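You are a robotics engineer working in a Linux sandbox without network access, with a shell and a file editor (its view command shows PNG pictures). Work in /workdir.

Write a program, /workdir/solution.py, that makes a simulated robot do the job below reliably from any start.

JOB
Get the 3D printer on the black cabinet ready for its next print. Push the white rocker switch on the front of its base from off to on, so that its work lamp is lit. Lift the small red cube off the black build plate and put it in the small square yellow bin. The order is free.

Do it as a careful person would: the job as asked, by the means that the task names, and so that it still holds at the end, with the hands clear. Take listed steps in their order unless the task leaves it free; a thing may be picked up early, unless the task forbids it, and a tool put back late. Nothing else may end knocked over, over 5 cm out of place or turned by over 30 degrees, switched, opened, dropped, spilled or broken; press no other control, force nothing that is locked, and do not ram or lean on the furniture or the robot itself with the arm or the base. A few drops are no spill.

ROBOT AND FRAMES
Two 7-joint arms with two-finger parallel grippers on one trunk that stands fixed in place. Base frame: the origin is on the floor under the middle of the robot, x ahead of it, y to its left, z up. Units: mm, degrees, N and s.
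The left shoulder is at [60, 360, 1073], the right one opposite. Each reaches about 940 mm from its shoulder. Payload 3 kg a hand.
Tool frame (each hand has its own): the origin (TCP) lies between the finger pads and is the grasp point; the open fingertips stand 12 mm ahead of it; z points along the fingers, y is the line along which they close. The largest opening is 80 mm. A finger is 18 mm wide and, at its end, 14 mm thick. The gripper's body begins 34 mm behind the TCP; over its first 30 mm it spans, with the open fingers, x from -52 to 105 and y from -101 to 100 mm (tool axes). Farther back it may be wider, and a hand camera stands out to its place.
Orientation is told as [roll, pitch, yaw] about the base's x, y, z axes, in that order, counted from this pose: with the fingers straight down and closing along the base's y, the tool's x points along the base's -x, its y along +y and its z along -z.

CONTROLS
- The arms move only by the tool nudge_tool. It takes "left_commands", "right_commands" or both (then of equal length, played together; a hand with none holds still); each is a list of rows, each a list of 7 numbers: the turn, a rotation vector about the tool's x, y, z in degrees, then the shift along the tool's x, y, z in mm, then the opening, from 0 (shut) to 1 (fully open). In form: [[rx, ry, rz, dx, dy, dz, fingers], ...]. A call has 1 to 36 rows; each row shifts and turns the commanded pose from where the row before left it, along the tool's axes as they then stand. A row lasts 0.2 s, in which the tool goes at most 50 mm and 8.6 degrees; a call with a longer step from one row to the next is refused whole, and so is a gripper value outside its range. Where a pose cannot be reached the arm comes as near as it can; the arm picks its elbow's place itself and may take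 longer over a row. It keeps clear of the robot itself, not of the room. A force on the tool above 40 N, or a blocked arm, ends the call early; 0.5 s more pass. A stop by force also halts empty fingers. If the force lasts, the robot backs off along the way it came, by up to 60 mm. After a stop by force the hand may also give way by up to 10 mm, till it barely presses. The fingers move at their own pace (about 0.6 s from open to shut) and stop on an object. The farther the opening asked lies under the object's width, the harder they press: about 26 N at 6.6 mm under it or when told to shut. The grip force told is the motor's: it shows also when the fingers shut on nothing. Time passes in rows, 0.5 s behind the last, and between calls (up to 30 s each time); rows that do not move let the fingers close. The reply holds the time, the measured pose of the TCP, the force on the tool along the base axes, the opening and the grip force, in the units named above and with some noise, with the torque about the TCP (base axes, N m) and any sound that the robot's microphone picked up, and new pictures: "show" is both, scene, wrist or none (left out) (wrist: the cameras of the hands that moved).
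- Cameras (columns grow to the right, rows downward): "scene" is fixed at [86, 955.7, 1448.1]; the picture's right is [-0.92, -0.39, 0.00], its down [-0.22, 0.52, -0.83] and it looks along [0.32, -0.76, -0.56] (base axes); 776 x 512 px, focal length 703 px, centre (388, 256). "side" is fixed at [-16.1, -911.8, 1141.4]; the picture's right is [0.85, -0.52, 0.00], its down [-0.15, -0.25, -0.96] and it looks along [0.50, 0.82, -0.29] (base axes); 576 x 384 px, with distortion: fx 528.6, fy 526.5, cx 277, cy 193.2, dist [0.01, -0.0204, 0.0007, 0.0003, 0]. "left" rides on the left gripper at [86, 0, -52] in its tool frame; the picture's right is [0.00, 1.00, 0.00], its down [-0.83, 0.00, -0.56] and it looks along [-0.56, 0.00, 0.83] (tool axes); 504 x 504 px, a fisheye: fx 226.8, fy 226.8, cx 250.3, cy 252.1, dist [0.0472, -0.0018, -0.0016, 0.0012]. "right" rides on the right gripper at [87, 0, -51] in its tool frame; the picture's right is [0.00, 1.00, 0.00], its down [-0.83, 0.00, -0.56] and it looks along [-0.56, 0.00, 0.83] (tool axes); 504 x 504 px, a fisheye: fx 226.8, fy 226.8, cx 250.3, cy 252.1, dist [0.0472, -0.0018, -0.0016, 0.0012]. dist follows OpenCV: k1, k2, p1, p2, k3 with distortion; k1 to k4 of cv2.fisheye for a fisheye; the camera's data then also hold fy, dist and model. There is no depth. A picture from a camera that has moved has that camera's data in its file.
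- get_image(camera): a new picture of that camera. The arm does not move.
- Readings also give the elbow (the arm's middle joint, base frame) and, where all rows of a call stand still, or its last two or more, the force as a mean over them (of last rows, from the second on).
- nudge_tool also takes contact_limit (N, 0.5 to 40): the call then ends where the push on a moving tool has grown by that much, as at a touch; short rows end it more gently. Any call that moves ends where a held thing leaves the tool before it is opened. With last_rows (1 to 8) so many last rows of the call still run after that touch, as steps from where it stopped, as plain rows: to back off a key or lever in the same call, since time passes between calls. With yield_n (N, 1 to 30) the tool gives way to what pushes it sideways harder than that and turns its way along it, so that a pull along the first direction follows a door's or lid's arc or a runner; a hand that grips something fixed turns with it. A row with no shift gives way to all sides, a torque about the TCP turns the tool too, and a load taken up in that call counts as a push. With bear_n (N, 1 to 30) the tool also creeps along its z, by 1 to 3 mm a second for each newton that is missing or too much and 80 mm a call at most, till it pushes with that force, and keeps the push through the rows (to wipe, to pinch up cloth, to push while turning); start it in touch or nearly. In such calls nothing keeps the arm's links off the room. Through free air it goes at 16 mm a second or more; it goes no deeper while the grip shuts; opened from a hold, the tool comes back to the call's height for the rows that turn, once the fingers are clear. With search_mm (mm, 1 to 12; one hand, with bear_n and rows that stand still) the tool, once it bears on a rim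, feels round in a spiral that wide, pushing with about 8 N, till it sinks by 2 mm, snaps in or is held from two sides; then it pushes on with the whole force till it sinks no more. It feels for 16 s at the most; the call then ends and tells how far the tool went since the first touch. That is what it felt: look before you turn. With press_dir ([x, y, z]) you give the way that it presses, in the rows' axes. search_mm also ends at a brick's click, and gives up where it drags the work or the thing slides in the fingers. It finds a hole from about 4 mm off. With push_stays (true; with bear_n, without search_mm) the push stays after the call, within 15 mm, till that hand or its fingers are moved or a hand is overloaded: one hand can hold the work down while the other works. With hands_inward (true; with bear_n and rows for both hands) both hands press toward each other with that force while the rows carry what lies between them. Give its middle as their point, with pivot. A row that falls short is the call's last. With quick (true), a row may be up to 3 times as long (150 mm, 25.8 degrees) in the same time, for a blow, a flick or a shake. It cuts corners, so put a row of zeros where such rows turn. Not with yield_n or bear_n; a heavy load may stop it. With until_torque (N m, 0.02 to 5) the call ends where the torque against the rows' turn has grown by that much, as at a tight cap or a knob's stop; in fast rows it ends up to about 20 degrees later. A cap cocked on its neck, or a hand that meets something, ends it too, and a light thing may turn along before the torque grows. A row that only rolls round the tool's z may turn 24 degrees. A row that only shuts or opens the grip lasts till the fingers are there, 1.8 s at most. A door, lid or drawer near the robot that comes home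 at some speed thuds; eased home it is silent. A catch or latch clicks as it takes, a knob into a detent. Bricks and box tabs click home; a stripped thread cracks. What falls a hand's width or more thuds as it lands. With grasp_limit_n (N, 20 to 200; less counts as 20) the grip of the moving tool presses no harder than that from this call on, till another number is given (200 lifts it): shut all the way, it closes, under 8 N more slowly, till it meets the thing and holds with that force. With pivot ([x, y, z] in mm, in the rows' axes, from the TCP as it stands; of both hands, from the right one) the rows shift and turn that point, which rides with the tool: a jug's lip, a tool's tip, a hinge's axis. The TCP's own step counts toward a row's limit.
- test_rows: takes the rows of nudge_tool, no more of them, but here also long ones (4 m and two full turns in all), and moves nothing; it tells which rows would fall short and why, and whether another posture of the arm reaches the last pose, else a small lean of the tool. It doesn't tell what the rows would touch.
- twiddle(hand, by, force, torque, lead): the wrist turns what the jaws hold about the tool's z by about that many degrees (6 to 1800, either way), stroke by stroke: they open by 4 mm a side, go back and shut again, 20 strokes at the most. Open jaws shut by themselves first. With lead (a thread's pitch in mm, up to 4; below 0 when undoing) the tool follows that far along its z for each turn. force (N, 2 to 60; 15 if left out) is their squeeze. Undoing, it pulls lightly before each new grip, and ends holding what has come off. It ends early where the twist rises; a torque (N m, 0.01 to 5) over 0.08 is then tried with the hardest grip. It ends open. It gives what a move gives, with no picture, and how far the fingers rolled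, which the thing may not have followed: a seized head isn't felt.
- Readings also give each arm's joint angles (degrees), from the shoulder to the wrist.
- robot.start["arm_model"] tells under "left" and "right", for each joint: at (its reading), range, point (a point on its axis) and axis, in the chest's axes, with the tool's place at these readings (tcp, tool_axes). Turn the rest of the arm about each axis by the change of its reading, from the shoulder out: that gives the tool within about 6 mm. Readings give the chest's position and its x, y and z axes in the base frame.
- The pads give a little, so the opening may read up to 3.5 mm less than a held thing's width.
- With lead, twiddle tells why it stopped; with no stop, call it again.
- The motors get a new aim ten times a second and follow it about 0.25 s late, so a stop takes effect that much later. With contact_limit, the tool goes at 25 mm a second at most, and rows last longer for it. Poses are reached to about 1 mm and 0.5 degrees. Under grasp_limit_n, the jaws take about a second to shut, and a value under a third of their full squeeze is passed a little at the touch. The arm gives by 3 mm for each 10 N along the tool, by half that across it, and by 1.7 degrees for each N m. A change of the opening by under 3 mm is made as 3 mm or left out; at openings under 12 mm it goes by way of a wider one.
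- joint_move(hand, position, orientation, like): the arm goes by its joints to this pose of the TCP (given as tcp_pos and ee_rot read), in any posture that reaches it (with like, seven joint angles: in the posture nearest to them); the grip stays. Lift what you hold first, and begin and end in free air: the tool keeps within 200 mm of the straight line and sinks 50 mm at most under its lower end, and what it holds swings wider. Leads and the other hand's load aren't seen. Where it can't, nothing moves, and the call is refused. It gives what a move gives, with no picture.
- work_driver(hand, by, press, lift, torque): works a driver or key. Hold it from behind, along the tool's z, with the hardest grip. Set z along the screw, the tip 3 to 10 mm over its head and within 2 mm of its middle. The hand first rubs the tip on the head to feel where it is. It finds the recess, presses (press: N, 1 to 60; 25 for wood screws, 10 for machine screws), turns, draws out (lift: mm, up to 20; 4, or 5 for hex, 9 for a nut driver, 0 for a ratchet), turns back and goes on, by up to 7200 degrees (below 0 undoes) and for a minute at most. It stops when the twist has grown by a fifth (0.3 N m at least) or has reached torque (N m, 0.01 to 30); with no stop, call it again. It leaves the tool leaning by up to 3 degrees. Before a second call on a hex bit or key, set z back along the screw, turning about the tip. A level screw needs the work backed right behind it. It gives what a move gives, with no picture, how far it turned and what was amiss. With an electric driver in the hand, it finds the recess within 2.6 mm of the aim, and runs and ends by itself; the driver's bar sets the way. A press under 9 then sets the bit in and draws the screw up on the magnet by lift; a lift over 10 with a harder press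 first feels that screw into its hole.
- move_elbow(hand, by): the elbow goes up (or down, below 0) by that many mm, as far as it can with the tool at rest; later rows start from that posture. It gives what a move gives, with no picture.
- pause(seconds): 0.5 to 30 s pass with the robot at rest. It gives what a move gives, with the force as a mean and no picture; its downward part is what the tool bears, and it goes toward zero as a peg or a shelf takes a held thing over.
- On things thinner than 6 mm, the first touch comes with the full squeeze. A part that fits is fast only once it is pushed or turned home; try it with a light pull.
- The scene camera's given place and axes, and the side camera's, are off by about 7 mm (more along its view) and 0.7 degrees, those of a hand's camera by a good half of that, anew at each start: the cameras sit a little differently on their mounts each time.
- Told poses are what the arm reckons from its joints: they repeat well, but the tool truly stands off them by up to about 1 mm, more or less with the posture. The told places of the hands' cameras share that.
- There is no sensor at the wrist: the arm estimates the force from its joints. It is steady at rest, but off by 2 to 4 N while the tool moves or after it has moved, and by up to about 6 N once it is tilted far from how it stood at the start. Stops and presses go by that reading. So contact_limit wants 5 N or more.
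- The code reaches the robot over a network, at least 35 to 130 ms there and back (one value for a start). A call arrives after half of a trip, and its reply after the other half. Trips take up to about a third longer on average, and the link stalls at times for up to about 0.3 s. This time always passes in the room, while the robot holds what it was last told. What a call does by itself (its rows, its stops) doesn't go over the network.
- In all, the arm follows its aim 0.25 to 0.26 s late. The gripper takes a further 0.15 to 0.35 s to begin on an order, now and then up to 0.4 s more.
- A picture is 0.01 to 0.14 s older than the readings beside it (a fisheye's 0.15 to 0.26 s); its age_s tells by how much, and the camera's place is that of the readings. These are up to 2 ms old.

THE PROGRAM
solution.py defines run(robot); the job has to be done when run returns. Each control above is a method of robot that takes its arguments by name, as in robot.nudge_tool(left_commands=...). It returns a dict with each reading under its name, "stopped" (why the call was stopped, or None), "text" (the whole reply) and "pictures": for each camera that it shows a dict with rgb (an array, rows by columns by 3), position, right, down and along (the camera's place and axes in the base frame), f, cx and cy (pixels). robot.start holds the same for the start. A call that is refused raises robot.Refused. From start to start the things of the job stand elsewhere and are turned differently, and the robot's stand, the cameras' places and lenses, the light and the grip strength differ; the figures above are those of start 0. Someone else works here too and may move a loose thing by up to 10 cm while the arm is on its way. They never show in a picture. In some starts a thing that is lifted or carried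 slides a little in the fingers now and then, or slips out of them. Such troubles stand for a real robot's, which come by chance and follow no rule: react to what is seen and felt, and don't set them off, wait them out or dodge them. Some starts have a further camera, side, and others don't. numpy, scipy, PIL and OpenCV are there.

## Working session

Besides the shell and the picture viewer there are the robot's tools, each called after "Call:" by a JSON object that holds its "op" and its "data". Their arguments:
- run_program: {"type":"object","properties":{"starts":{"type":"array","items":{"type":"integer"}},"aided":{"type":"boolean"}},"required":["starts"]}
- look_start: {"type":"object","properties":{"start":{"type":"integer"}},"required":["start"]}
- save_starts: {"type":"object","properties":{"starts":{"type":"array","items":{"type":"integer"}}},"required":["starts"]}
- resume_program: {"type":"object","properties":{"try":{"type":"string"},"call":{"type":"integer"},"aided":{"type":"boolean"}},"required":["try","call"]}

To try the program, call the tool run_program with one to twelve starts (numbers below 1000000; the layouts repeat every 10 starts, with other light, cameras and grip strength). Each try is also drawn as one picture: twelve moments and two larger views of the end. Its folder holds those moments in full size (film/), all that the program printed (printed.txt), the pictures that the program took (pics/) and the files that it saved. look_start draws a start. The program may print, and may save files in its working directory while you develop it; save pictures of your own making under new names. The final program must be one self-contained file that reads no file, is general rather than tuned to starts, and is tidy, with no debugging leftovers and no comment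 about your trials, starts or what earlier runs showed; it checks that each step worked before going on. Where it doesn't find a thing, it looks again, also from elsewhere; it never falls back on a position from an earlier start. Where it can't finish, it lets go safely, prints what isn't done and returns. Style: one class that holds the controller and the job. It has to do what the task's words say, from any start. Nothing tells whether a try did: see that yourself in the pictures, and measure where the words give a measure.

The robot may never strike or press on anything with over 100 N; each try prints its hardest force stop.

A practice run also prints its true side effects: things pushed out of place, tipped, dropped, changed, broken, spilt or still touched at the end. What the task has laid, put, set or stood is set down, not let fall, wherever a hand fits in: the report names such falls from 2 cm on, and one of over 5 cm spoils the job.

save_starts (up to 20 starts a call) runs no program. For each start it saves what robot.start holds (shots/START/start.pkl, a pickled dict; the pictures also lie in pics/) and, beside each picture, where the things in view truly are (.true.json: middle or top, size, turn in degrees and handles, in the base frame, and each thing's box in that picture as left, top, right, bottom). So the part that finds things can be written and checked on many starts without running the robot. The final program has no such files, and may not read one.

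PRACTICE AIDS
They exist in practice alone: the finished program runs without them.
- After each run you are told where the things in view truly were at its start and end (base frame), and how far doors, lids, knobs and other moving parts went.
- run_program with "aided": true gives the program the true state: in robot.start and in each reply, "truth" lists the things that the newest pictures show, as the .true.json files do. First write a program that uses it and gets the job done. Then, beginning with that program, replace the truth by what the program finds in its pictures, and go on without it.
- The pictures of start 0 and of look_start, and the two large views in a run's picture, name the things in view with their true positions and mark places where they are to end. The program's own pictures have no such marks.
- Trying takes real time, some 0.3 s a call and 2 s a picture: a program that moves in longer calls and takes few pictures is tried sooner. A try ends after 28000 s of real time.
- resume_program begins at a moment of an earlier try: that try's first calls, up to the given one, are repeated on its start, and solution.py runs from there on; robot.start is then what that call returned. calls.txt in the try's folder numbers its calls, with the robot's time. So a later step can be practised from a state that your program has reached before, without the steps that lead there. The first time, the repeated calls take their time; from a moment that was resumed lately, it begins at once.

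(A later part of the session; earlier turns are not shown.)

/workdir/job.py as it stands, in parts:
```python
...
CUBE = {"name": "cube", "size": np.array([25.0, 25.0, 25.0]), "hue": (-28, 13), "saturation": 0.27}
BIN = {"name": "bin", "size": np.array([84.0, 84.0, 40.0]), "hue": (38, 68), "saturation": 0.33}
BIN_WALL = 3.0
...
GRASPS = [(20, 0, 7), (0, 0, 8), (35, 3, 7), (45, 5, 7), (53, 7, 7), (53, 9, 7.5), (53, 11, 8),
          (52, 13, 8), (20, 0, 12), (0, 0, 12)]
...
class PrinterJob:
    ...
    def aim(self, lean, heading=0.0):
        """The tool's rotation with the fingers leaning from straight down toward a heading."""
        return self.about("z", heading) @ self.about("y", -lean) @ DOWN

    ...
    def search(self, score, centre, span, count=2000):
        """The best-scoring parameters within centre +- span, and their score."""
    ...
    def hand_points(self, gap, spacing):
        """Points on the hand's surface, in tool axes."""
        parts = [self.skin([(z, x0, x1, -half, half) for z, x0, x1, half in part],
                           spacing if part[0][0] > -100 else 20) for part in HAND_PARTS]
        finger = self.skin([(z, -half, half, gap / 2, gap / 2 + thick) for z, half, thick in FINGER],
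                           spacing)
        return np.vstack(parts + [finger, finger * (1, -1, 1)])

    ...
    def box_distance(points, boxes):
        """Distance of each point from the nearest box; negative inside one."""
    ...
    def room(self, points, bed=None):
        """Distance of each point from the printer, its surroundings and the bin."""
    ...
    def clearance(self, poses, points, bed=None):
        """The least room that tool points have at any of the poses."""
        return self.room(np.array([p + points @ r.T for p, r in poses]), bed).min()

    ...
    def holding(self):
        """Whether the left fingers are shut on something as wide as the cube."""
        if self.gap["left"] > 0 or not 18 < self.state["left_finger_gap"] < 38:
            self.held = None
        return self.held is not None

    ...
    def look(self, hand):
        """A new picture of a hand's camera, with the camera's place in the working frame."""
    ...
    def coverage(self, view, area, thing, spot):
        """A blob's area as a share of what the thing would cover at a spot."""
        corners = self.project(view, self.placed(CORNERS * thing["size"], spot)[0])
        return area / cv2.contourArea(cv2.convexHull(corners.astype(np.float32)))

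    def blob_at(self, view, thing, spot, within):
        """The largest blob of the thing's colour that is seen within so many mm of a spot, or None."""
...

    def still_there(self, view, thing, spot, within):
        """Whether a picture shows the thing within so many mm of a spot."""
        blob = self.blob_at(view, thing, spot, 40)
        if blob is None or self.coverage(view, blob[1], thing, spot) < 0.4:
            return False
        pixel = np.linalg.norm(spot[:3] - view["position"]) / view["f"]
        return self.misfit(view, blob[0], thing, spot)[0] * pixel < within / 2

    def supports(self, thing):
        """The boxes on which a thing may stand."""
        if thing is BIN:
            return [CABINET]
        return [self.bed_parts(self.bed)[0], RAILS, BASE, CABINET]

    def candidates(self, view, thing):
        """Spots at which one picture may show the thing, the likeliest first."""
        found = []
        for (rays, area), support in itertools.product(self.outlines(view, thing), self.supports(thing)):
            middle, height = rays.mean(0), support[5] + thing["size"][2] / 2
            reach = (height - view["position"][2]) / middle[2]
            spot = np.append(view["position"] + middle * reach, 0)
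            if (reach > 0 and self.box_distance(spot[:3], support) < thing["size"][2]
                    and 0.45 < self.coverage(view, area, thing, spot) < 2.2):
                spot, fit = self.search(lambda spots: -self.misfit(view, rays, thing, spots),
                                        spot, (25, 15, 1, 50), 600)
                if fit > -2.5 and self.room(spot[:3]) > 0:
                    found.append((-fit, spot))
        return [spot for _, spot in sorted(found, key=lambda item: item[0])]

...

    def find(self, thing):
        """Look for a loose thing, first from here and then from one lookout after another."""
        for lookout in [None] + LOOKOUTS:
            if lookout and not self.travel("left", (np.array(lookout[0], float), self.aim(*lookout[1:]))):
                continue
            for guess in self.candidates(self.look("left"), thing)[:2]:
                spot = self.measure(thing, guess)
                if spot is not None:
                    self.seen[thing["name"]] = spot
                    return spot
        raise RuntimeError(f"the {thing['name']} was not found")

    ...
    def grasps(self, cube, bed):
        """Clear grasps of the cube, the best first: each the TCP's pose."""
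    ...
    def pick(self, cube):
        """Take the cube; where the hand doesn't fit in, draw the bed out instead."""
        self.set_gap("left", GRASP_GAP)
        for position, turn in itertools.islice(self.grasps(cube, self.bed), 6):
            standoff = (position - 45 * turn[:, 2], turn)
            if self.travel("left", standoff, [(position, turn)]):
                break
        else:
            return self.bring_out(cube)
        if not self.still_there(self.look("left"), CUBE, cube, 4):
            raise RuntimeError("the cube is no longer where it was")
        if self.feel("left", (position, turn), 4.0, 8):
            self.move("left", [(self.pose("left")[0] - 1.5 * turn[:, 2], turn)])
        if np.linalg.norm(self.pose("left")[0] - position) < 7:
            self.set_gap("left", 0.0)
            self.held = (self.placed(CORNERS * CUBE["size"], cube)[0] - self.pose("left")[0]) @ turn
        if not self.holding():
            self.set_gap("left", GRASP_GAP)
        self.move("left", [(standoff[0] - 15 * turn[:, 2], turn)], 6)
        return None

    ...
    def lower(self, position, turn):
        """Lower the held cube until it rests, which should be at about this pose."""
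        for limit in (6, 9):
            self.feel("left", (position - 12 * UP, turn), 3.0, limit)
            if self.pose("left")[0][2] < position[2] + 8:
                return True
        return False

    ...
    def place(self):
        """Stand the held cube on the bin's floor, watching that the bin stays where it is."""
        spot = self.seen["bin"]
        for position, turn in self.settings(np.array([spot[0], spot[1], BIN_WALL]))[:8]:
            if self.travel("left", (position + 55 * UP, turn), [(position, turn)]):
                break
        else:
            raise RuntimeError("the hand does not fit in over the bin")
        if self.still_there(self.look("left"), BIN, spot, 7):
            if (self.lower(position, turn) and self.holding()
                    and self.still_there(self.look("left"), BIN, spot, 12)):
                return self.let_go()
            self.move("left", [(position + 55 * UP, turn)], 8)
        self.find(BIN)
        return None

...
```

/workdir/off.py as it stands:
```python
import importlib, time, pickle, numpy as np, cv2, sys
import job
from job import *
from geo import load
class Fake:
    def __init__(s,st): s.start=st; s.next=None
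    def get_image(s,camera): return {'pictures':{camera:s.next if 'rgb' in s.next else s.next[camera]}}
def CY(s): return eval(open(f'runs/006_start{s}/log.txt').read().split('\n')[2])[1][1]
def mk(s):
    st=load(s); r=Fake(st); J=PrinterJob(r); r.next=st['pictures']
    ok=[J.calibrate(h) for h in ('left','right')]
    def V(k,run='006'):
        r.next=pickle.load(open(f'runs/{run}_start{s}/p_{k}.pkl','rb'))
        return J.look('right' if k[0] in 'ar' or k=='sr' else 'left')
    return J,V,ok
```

```bash
cd /workdir; python - <<'E'
s=open('job.py').read()
s=s.replace('"hue": (38, 68), "saturation": 0.33','"hue": (32, 68), "saturation": 0.55')
a=s.index("    def still_there(");b=s.index("    def supports(")
s=s[:a]+'''    def fit(self, sightings, thing, guess, span):
        """The spot near a guess that best fits some (view, rays, area) sightings, and its misfit."""
        spot, score = self.search(
            lambda spots: -np.mean([self.misfit(view, rays, thing, spots) for view, rays, _ in sightings], 0),
            guess, span, 3000)
        return spot, -score

    def still_there(self, thing, spot, within):
        """Whether a new picture shows the thing within so many mm of a spot."""
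        view = self.look("left")
        blob = self.blob_at(view, thing, spot, 40)
        if blob is None:
            return False
        now, _ = self.fit([(view, *blob)], thing, spot, (40, 40, 0, 20))
        return np.linalg.norm(now[:3] - spot[:3]) < within

'''+s[b:]
a=s.index("            if (reach > 0 and");b=s.index("        return [spot for _, spot in sorted(found")
s=s[:a]+'''            if (reach > 0 and self.box_distance(spot[:3], support) < thing["size"][2]
                    and 0.45 < self.coverage(view, area, thing, spot) < 2.2
                    and self.room(np.linspace(view["position"], spot[:3], 100)).min() > -5):
                spot, misfit = self.fit([(view, rays, area)], thing, spot, (25, 15, 1, 50))
                if misfit < 2.5:
                    found.append((misfit, spot))
'''+s[b:]
a=s.index("        spot, fit = self.search(\n            lambda spots: -np.mean([self.misfit(view, rays, thing, spots) for view, rays, _ in sightings], 0),\n            guess, (35");b=s.index("    def find(self")
s=s[:a]+'''        spot, misfit = self.fit(sightings, thing, guess, (35, 25, 15, 50))
        if misfit > 2 or not all(0.6 < self.coverage(view, area, thing, spot) < 1.5
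                                 for view, _, area in sightings):
            return None
        for support in self.supports(thing):
            if abs(self.box_distance(spot[:3], support) - thing["size"][2] / 2) < 4:
                spot[2] = support[5] + thing["size"][2] / 2
                return (spot + self.fit(sightings, thing, spot, (8, 8, 0, 10))[0]) / 2
        return spot

'''+s[b:]
s=s.replace('self.still_there(self.look("left"), CUBE, cube, 4)','self.still_there(CUBE, cube, 9)')
s=s.replace('self.still_there(self.look("left"), BIN, spot, 7)','self.still_there(BIN, spot, 9)')
s=s.replace('''            if (self.lower(position, turn) and self.holding()
                    and self.still_there(self.look("left"), BIN, spot, 12)):''','''            if self.lower(position, turn) and self.holding() and self.still_there(BIN, spot, 22):''')
open('job.py','w').write(s)
E
cat > t12.py <<'E'
from off import *
np.set_printoptions(precision=1,suppress=True,linewidth=220)
for s in range(3,10):
    J,V,ok=mk(s);J.origin=np.array([576,CY(s),600.])
    L=open(f'runs/006_start{s}/log.txt').read().split('\n');e=eval(L[2]);b=np.array([*(np.array(e[3])-J.origin),(e[4]+45)%90-45]);cu=np.array([187,0,147,0.])
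    o=[]
    for T,tr,k in ((BIN,b,'l5'),(BIN,b,'l6'),(BIN,b,'l7'),(CUBE,cu,'l2')):
        v=V(k);sp,m=J.fit([(v,*J.blob_at(v,T,tr,40))],T,tr,(40,40,0,20));o.append(((sp-tr)[:2],round(float(m),1)))
    print(s,o,[len(J.candidates(V(k),CUBE)) for k in ('sl','l0','l1','l2','l8')],[len(J.candidates(V(k),BIN)) for k in ('sl','l0','l5','l8')])
J.seen={};J.bed=0
t=time.time()
for g in J.grasps(cu,0): print(g[0]-cu[:3],np.degrees(np.arcsin(g[1][0,2])).round())
pts=J.hand_points(48,4);print(len(pts),len(J.hand_points(80,10)),time.time()-t)
for lean,bh,ab in GRASPS:
    R=J.aim(lean);p=cu[:3]+(-bh,0,ab);print(lean,bh,ab,[round(J.clearance([(p-b*R[:,2],R)],pts),1) for b in (0,15,30,45,60)])
E
python t12.py
```

```text
3 [(array([-1.5,  0.7]), 0.9), (array([-0.4,  0.2]), 1.2), (array([-0.8, -0.9]), 3.3), (array([ 8.5, -1.8]), 0.3)] [1, 1, 1, 1, 1] [1, 1, 1, 1]
4 [(array([ 0.2, -0.6]), 0.8), (array([ 0.8, -1.6]), 1.1), (array([ 0.9, -3.1]), 3.0), (array([-1.8,  0.8]), 0.2)] [2, 1, 1, 1, 1] [1, 1, 1, 1]
5 [(array([ 2.6, -2.1]), 1.1), (array([ 2.5, -2.8]), 1.6), (array([ 2.9, -2.7]), 4.0), (array([ 4. , -0.8]), 0.2)] [1, 1, 1, 1, 1] [1, 1, 1, 1]
6 [(array([-0.8, -2.1]), 0.7), (array([ 0.4, -2.1]), 2.1), (array([ 2., -3.]), 4.1), (array([ 0.7, -1.1]), 0.2)] [1, 1, 1, 1, 1] [1, 1, 1, 1]
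7 [(array([-0.1, -0.3]), 1.2), (array([ 0.9, -1.2]), 2.3), (array([ 0.5, -1.5]), 3.2), (array([ 1. , -1.2]), 0.3)] [1, 1, 1, 1, 1] [1, 1, 1, 1]
8 [(array([ 0. , -3.7]), 0.9), (array([ 0.1, -3.8]), 4.4), (array([ 0.8, -4.4]), 4.3), (array([3.3, 0. ]), 0.1)] [1, 1, 1, 1, 1] [1, 1, 1, 1]
9 [(array([-1. , -0.7]), 1.0), (array([ 0.8, -1.8]), 1.8), (array([ 0.2, -3.4]), 3.6), (array([ 3.6, -0.9]), 0.2)] [1, 1, 1, 1, 1] [1, 1, 1, 1]
3914 1124 0.18764257431030273
20 0 7 [np.float64(-33.9), np.float64(-31.3), np.float64(-26.2), np.float64(-21.1), np.float64(-16.0)]
0 0 8 [np.float64(-93.0), np.float64(-93.0), np.float64(-93.0), np.float64(-93.0), np.float64(-93.0)]
35 3 7 [np.float64(-16.8), np.float64(-14.1), np.float64(-14.6), np.float64(-14.8), np.float64(-15.0)]
45 5 7 [np.float64(-9.3), np.float64(-11.8), np.float64(-11.6), np.float64(-11.4), np.float64(-2.5)]
53 7 7 [np.float64(-2.6), np.float64(-2.4), np.float64(-2.3), np.float64(2.6), np.float64(14.6)]
53 9 7.5 [np.float64(-0.9), np.float64(-1.1), np.float64(-1.3), np.float64(4.6), np.float64(16.6)]
53 11 8 [np.float64(-1.3), np.float64(-1.1), np.float64(-1.0), np.float64(6.6), np.float64(18.6)]
52 13 8 [np.float64(-1.5), np.float64(-1.7), np.float64(-1.5), np.float64(6.9), np.float64(18.7)]
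20 0 12 [np.float64(-35.2), np.float64(-31.3), np.float64(-26.2), np.float64(-21.1), np.float64(-16.0)]
0 0 12 [np.float64(-93.0), np.float64(-93.0), np.float64(-93.0), np.float64(-93.0), np.float64(-93.0)]
```

```bash
cd /workdir && wc -l job.py && cat job.py | sed -n 1,330p
```

```text
742 job.py
"""Get the 3D printer ready: switch its work lamp on and put the red cube into the yellow bin.

The hand cameras find the printer, and all further work is done in the printer's own frame:
origin on the cabinet top, x into the printer, y to its left, z up; mm and degrees.
A pose is a pair (position, rotation matrix); a box is (x0, x1, y0, y1, z0, z1).
"""
import itertools

import cv2
import numpy as np
from scipy.spatial.transform import Rotation

DOWN = np.diag([-1.0, 1.0, -1.0])
UP = np.array([0.0, 0.0, 1.0])
INWARD = np.array([1.0, 0.0, 0.0])
FULL_GAP = 80.0
CORNERS = np.array(list(itertools.product((-0.5, 0.5), repeat=3)))
EDGES = np.array([(i, j) for i in range(8) for j in range(i) if i ^ j in (1, 2, 4)])

# The loose things: size, range of hue and least saturation.
CUBE = {"name": "cube", "size": np.array([25.0, 25.0, 25.0]), "hue": (-28, 13), "saturation": 0.27}
BIN = {"name": "bin", "size": np.array([84.0, 84.0, 40.0]), "hue": (32, 68), "saturation": 0.55}
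BIN_WALL = 3.0

# The printer's shape.
PIVOT = np.array([0.0, -130.0, 48.0])
ROCKER_OFF, ROCKER_ON = -12.0, 12.0
CABINET = (-135, 470, -330, 410, -50, 0)
BASE = (12, 450, -190, 197, 0, 80)
RAILS = (-45, 450, -24, 32, 80, 97)
PLATE = (128, 426, -149, 149, 122, 134.4)
BED_TRAVEL = 240
BED_PARTS = [PLATE, (110, 128, -140, 20, 131, 134.4), (190, 370, -60, 68, 110, 122)]
ROD_RADIUS = 6.0
RODS = [(183.5, 183.5, -200, 230, z, z) for z in (191.5, 226.5)]
FIXED_PARTS = [
    CABINET, BASE, RAILS,
    (-52, -38, -34, 44, 45, 112),       # front bracket of the rails
    (-92, -52, -10, 18, 58, 86),        # belt knob
    (27, 42, -33, 44, 80, 99),          # middle bracket of the rails
    (-14, 12, -152, -102, 28, 58),      # ledge with the lamp switch
    (-20, 200, -290, -190, 0, 110),     # control panel and purge bin
    (60, 88, 197, 212, 30, 62),         # power switch
    (95, 215, 197, 375, 0, 40),         # coil of cable
    (130, 215, 225, 300, 0, 150),       # leads up to the gantry
    (125, 260, 190, 285, 130, 260),     # left end of the gantry
    (99, 200, -200, -120, 150, 500),    # print head and feed tube
    (142, 172, -135, 285, 243, 400),    # print head cable
    (184, 450, -200, 260, 186, 700),    # gantry and portal
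    (-330, 450, -700, -310, 0, 185),    # desk beside the cabinet
]

# The printer's look: flat patches and their colours.
BEIGE, SHADED, DARK, GREEN = (180, 165, 138), (130, 120, 95), (42, 36, 33), (48, 64, 53)
WHITE = (190, 185, 178)
PRINTER_LOOK = [
    ((18, 100, -180, -45, 80, 80), BEIGE), ((18, 56, 55, 180, 80, 80), BEIGE),
    ((45, 110, 176, 192, 80, 80), BEIGE), ((64, 126, 72, 165, 80, 80), SHADED),
    ((12, 12, -95, -50, 22, 70), SHADED), ((12, 12, 60, 175, 22, 30), SHADED),
    ((2, 8, -95, -60, 4, 4), DARK), ((2, 8, 65, 175, 4, 4), DARK),
    ((-90, -20, 65, 180, 0, 0), DARK), ((-110, -30, -190, -130, 0, 0), DARK),
    ((119, 125, 70, 140, 122, 122), BEIGE), ((130, 136, 70, 140, 132, 132), DARK),
    ((101, 107, -125, -60, 133, 133), BEIGE), ((113, 119, -125, -72, 134, 134), DARK),
    ((145, 170, -110, 130, 134, 134), DARK),
    ((-6, 6, -119, -107, 45, 45), GREEN), ((-6, 6, -134, -126, 55, 55), WHITE),
    ((-48, -42, -28, 36, 110, 110), GREEN), ((31, 38, -28, 36, 98, 98), GREEN),
    ((-88, -81, -2, 10, 82, 82), (160, 115, 50)),
    ((1, 1, -224, -208, 51, 51), (210, 110, 105)), ((19, 19, -224, -208, 67, 67), (125, 190, 135)),
    ((1, 1, -262, -246, 51, 51), WHITE),
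]
LABEL_LOOK = [
    ((115.5, 124.5, -62, 2, 134.4, 134.4), WHITE), ((113, 126, -110, -70, 134.4, 134.4), DARK),
    ((113, 126, 9, 16, 134.4, 134.4), DARK), ((128.5, 140, -62, 2, 134.4, 134.4), DARK),
    ((111.5, 111.5, -62, 2, 134.4, 134.4), DARK),
]

# The hand behind the fingers, in tool axes: slices (z, x0, x1, half width) of each part.
HAND_PARTS = [
    [(-34, -19, 19, 100), (-80, -32, 32, 102), (-105, -32, 32, 102)],
    [(-45, -52, -29, 21), (-87, -52, -29, 21)],
    [(-33.2, 89, 90, 22), (-48.4, 67, 100, 22), (-55.6, 60, 105, 22), (-100, 20, 70, 22)],
    [(-105, -50, 50, 50), (-170, -60, 60, 60), (-200, -90, 90, 90), (-290, -90, 90, 90)],
]
FINGER = [(12, 9, 14), (-6, 9, 15), (-22, 10.5, 26.5), (-34, 10.5, 26.5)]  # z, half width, thickness
CAMERA = np.array([86.0, 0.0, -52.0])

# Grasps, the best first: the hand's lean, and how far the TCP is behind and above the cube's middle.
GRASPS = [(20, 0, 7), (0, 0, 8), (35, 3, 7), (45, 5, 7), (53, 7, 7), (53, 9, 7.5), (53, 11, 8),
          (52, 13, 8), (20, 0, 12), (0, 0, 12)]
GRASP_GAP = 48.0
# Places from which to look for a thing: TCP, lean and heading of the hand.
LOOKOUTS = [((10, 40, 335), 25, 0), ((80, 40, 225), 53, 0), ((-20, 270, 300), 0, 0),
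            ((-10, 40, 280), -15, 0), ((10, -60, 300), 10, 0), ((90, 330, 330), 10, -60)]


class PrinterJob:
    """The controller and the job. A step that goes wrong raises RuntimeError and is tried anew."""

    def __init__(self, robot):
        self.robot = robot
        self.state = dict(robot.start)
        self.origin, self.axes = np.zeros(3), np.eye(3)
        self.gap = {"left": FULL_GAP, "right": FULL_GAP}
        self.mount_error = {"left": np.zeros(3), "right": np.zeros(3)}
        self.bed = self.bed_home = 0.0   # how far the bed is drawn out
        self.seen = {}                   # name -> (x, y, z, yaw) where a loose thing was last seen
        self.held = None                 # corners of the held cube, in tool axes
        self.random = np.random.default_rng(0)

    # ---------------------------------------------------------------- geometry

    @staticmethod
    def about(axis, degrees):
        """Rotation matrices about one axis, for one angle or for many."""
        return Rotation.from_rotvec(np.multiply.outer(degrees, np.eye(3)["xyz".index(axis)]),
                                    degrees=True).as_matrix()

    def aim(self, lean, heading=0.0):
        """The tool's rotation with the fingers leaning from straight down toward a heading."""
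        return self.about("z", heading) @ self.about("y", -lean) @ DOWN

    def placed(self, points, spots):
        """The points carried to each spot (x, y, z, yaw): spots by points by 3."""
        spots = np.atleast_2d(spots)
        return points @ self.about("z", spots[:, 3]).transpose(0, 2, 1) + spots[:, None, :3]

    @staticmethod
    def between(way, step, turn):
        """Poses along a way of poses, at most step mm and turn degrees apart."""
        poses = [way[0]]
        for (p, r), (q, s) in zip(way, way[1:]):
            spin = Rotation.from_matrix(r.T @ s).as_rotvec(degrees=True)
            count = int(np.ceil(max(np.linalg.norm(q - p) / step, np.linalg.norm(spin) / turn, 1)))
            for part in np.arange(1, count + 1) / count:
                poses.append((p + (q - p) * part,
                              r @ Rotation.from_rotvec(spin * part, degrees=True).as_matrix()))
        return poses

    def search(self, score, centre, span, count=2000):
        """The best-scoring parameters within centre +- span, and their score."""
        centre, span = np.asarray(centre, float), np.asarray(span, float)
        trials = centre + span * self.random.uniform(-1, 1, (count, len(span)))
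        for spread in 0.2 * 0.68 ** np.arange(13):
            scores = np.concatenate([score(trials[i:i + 1000]) for i in range(0, len(trials), 1000)])
            best = trials[np.argsort(-scores)[:30]]
            noise = self.random.normal(size=(20 * len(best), len(span)))
            trials = np.vstack([best, np.repeat(best, 20, axis=0) + spread * span * noise])
            trials = np.clip(trials, centre - span, centre + span)
        return best[0], scores.max()

    # --------------------------------------------------------------- clearance

    @staticmethod
    def skin(slices, spacing):
        """Points on the surface of a part given by slices (z, x0, x1, y0, y1)."""
        points = []
        for a, b in zip(np.array(slices, float), np.array(slices[1:], float)):
            for z, x0, x1, y0, y1 in np.linspace(a, b, int(np.abs(b - a).max() / spacing) + 2):
                xs = np.linspace(x0, x1, int((x1 - x0) / spacing) + 2)
                ys = np.linspace(y0, y1, int((y1 - y0) / spacing / 2) + 2)
                points += [(x, y, z) for x in xs for y in ys
                           if z == slices[0][0] or x in (x0, x1) or y in (y0, y1)]
        return np.array(points)

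    def hand_points(self, gap, spacing):
        """Points on the hand's surface, in tool axes."""
        parts = [self.skin([(z, x0, x1, -half, half) for z, x0, x1, half in part],
                           spacing if part[0][0] > -100 else 20) for part in HAND_PARTS]
        finger = self.skin([(z, -half, half, gap / 2, gap / 2 + thick) for z, half, thick in FINGER],
                           spacing)
        return np.vstack(parts + [finger, finger * (1, -1, 1)])

    @staticmethod
    def box_distance(points, boxes):
        """Distance of each point from the nearest box; negative inside one."""
        nearest = np.full(points.shape[:-1], np.inf)
        for box in np.reshape(boxes, (-1, 3, 2)):
            out = np.maximum(box[:, 0] - points, points - box[:, 1])
            nearest = np.minimum(nearest, np.linalg.norm(np.maximum(out, 0), axis=-1)
                                 + np.minimum(out.max(axis=-1), 0))
        return nearest

    def bed_parts(self, bed):
        """The bed's boxes when it is drawn out so far; the plate comes first."""
        return np.array(BED_PARTS) - (bed, bed, 0, 0, 0, 0)

    def room(self, points, bed=None):
        """Distance of each point from the printer, its surroundings and the bin."""
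        boxes = np.vstack([FIXED_PARTS, self.bed_parts(self.bed if bed is None else bed)])
        room = np.minimum(self.box_distance(points, boxes), self.box_distance(points, RODS) - ROD_RADIUS)
        if "bin" in self.seen:
            half, _, top = BIN["size"] / 2
            inner = half - BIN_WALL
            walls = [(-half, half, inner, half, -top, top), (inner, half, -half, half, -top, top)]
            local = (points - self.seen["bin"][:3]) @ self.about("z", self.seen["bin"][3])
            local[..., :2] = np.abs(local[..., :2])
            room = np.minimum(room, self.box_distance(local, walls))
        return room

    def clearance(self, poses, points, bed=None):
        """The least room that tool points have at any of the poses."""
        return self.room(np.array([p + points @ r.T for p, r in poses]), bed).min()

    # ------------------------------------------------------------------ motion

    def pose(self, hand):
        turn = Rotation.from_euler("xyz", self.state[hand + "_ee_rot"], degrees=True).as_matrix() @ DOWN
        return (self.state[hand + "_tcp_pos"] - self.origin) @ self.axes, self.axes.T @ turn

    def rows(self, hand, way, step, turn):
        poses = self.between([self.pose(hand), *way], step, turn)
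        return [[*Rotation.from_matrix(r.T @ s).as_rotvec(degrees=True).tolist(),
                 *((q - p) @ r).tolist(), self.gap[hand] / FULL_GAP]
                for (p, r), (q, s) in zip(poses, poses[1:])]

    def play(self, hand, rows, **options):
        """Run rows and come to rest; tell why the arm was stopped, if it was."""
        rows = rows + [[0, 0, 0, 0, 0, 0, self.gap[hand] / FULL_GAP]]
        for first in range(0, len(rows), 36):
            reply = self.robot.nudge_tool(**{hand + "_commands": rows[first:first + 36]}, **options)
            self.state.update(reply)
            if reply["stopped"]:
                return reply["stopped"]
        return None

    def move(self, hand, way, step=25.0):
        """Go along a way through free air."""
        stopped = self.play(hand, self.rows(hand, way, step, 6.0))
        if stopped:
            raise RuntimeError(f"the {hand} hand was {stopped}")
        if np.linalg.norm(self.pose(hand)[0] - way[-1][0]) > 8:
            raise RuntimeError(f"the {hand} hand fell short of its goal")

    def feel(self, hand, goal, step, limit):
        """Go straight toward a pose until a touch; tell whether there was one."""
        return self.play(hand, self.rows(hand, [goal], step, 3.0), contact_limit=limit) is not None

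    def set_gap(self, hand, gap):
        self.gap[hand] = gap
        self.play(hand, [[0, 0, 0, 0, 0, 0, gap / FULL_GAP]] * 2)

    def holding(self):
        """Whether the left fingers are shut on something as wide as the cube."""
        if self.gap["left"] > 0 or not 18 < self.state["left_finger_gap"] < 38:
            self.held = None
        return self.held is not None

    def in_reach(self, hand, way):
        reply = self.robot.test_rows(**{hand + "_commands": self.rows(hand, way, 80.0, 20.0)})
        return "fall short" not in reply["text"]

    def route(self, hand, goal, then=()):
        """The most direct clear way to a pose from which the arm can go on to others, or None."""
        start = self.pose(hand)
        points = self.hand_points(max(self.gap[hand], self.state[hand + "_finger_gap"]), 10)
        if hand == "left" and self.holding():
            points = np.vstack([points, self.held])
        ways = [[goal]]
        for lift, back in itertools.product((0, 30, 70, 130, 200), (0, 40, 100)):
            height = max(start[0][2], goal[0][2]) + lift
            ways.append([(np.array([p[0] - back, p[1], height]), r) for p, r in (start, goal)] + [goal])
        ways.sort(key=lambda way: len(self.between([start, *way], 10, 3)))
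        ends = [(p, self.clearance([(p, r)], points)) for p, r in (start, goal)]
        for way in ways:
            if all(self.clearance([(p, r)], points)
                   > min(14, *(room - 2 + 0.15 * np.linalg.norm(p - q) for q, room in ends))
                   for p, r in self.between([start, *way], 15, 5)):
                if self.in_reach(hand, [*way, *then]):
                    return way
        return None

    def travel(self, hand, goal, then=()):
        """Go to a pose by a clear way; tell whether there was one."""
        way = self.route(hand, goal, then)
        if way:
            self.move(hand, way, 18.0 if hand == "left" and self.holding() else 30.0)
        return way is not None

    # ------------------------------------------------------------------ vision

    def look(self, hand):
        """A new picture of a hand's camera, with the camera's place in the working frame."""
        view = dict(self.robot.get_image(camera=hand)["pictures"][hand])
        axes = np.array([view["right"], view["down"], view["along"]])
        view["position"] = (view["position"] + self.mount_error[hand] @ axes - self.origin) @ self.axes
        view["axes"] = axes @ self.axes
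        view["tone"] = cv2.GaussianBlur(np.log(view["rgb"].astype(np.float32) + 25), (0, 0), 0.7)
        return view

    @staticmethod
    def lens(view, angle):
        """The fisheye's image radius, in focal lengths, at an angle off its axis."""
        return angle * np.polyval([*view["dist"][::-1], 1], angle ** 2)

    def project(self, view, points):
        local = ((points - view["position"]) @ view["axes"].T).astype(np.float32)
        radius = np.maximum(np.hypot(local[..., 0], local[..., 1]), 1e-9)
        scale = self.lens(view, np.arctan2(radius, local[..., 2])) / radius
        return local[..., :2] * scale[..., None] * (view["f"], view["fy"]) + (view["cx"], view["cy"])

    def rays(self, view, pixels):
        flat = (pixels - (view["cx"], view["cy"])) / (view["f"], view["fy"])
        radius = np.maximum(np.linalg.norm(flat, axis=1), 1e-9)
        table = np.linspace(0, 1.6, 400)
        angle = np.interp(radius, self.lens(view, table), table)
        return np.column_stack([flat * (np.sin(angle) / radius)[:, None], np.cos(angle)]) @ view["axes"]

    @staticmethod
    def tones(view, pixels):
        return cv2.remap(view["tone"], pixels.astype(np.float32), None, cv2.INTER_LINEAR)

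    def likeness(self, view, points, colours):
        """Correlation of a model's colours with the picture, for each placing of its points."""
        pixels = self.project(view, points)
        off_centre = np.linalg.norm(pixels - (view["cx"], view["cy"]), axis=-1) / view["f"]
        shown = ((off_centre < 1.15) & (pixels[..., 1] > 0)
                 & (pixels[..., 1] < view["cy"] + 0.23 * view["fy"]))[..., None]
        seen = self.tones(view, pixels)
        mean = (seen * shown).sum(1, keepdims=True) / np.maximum(shown.sum(1, keepdims=True), 1)
        seen = (seen - mean) * shown
        model = np.log(colours + 25.0)
        model -= model.mean(0)
        return (seen * model).sum((1, 2)) / np.sqrt((seen ** 2).sum((1, 2)) * (model ** 2).sum() + 1)

    @staticmethod
    def patch_points(patches):
        """Points spread over coloured patches, and their colours."""
        points, colours = [], []
        for box, colour in patches:
            low, high = np.reshape(box, (3, 2)).T
```

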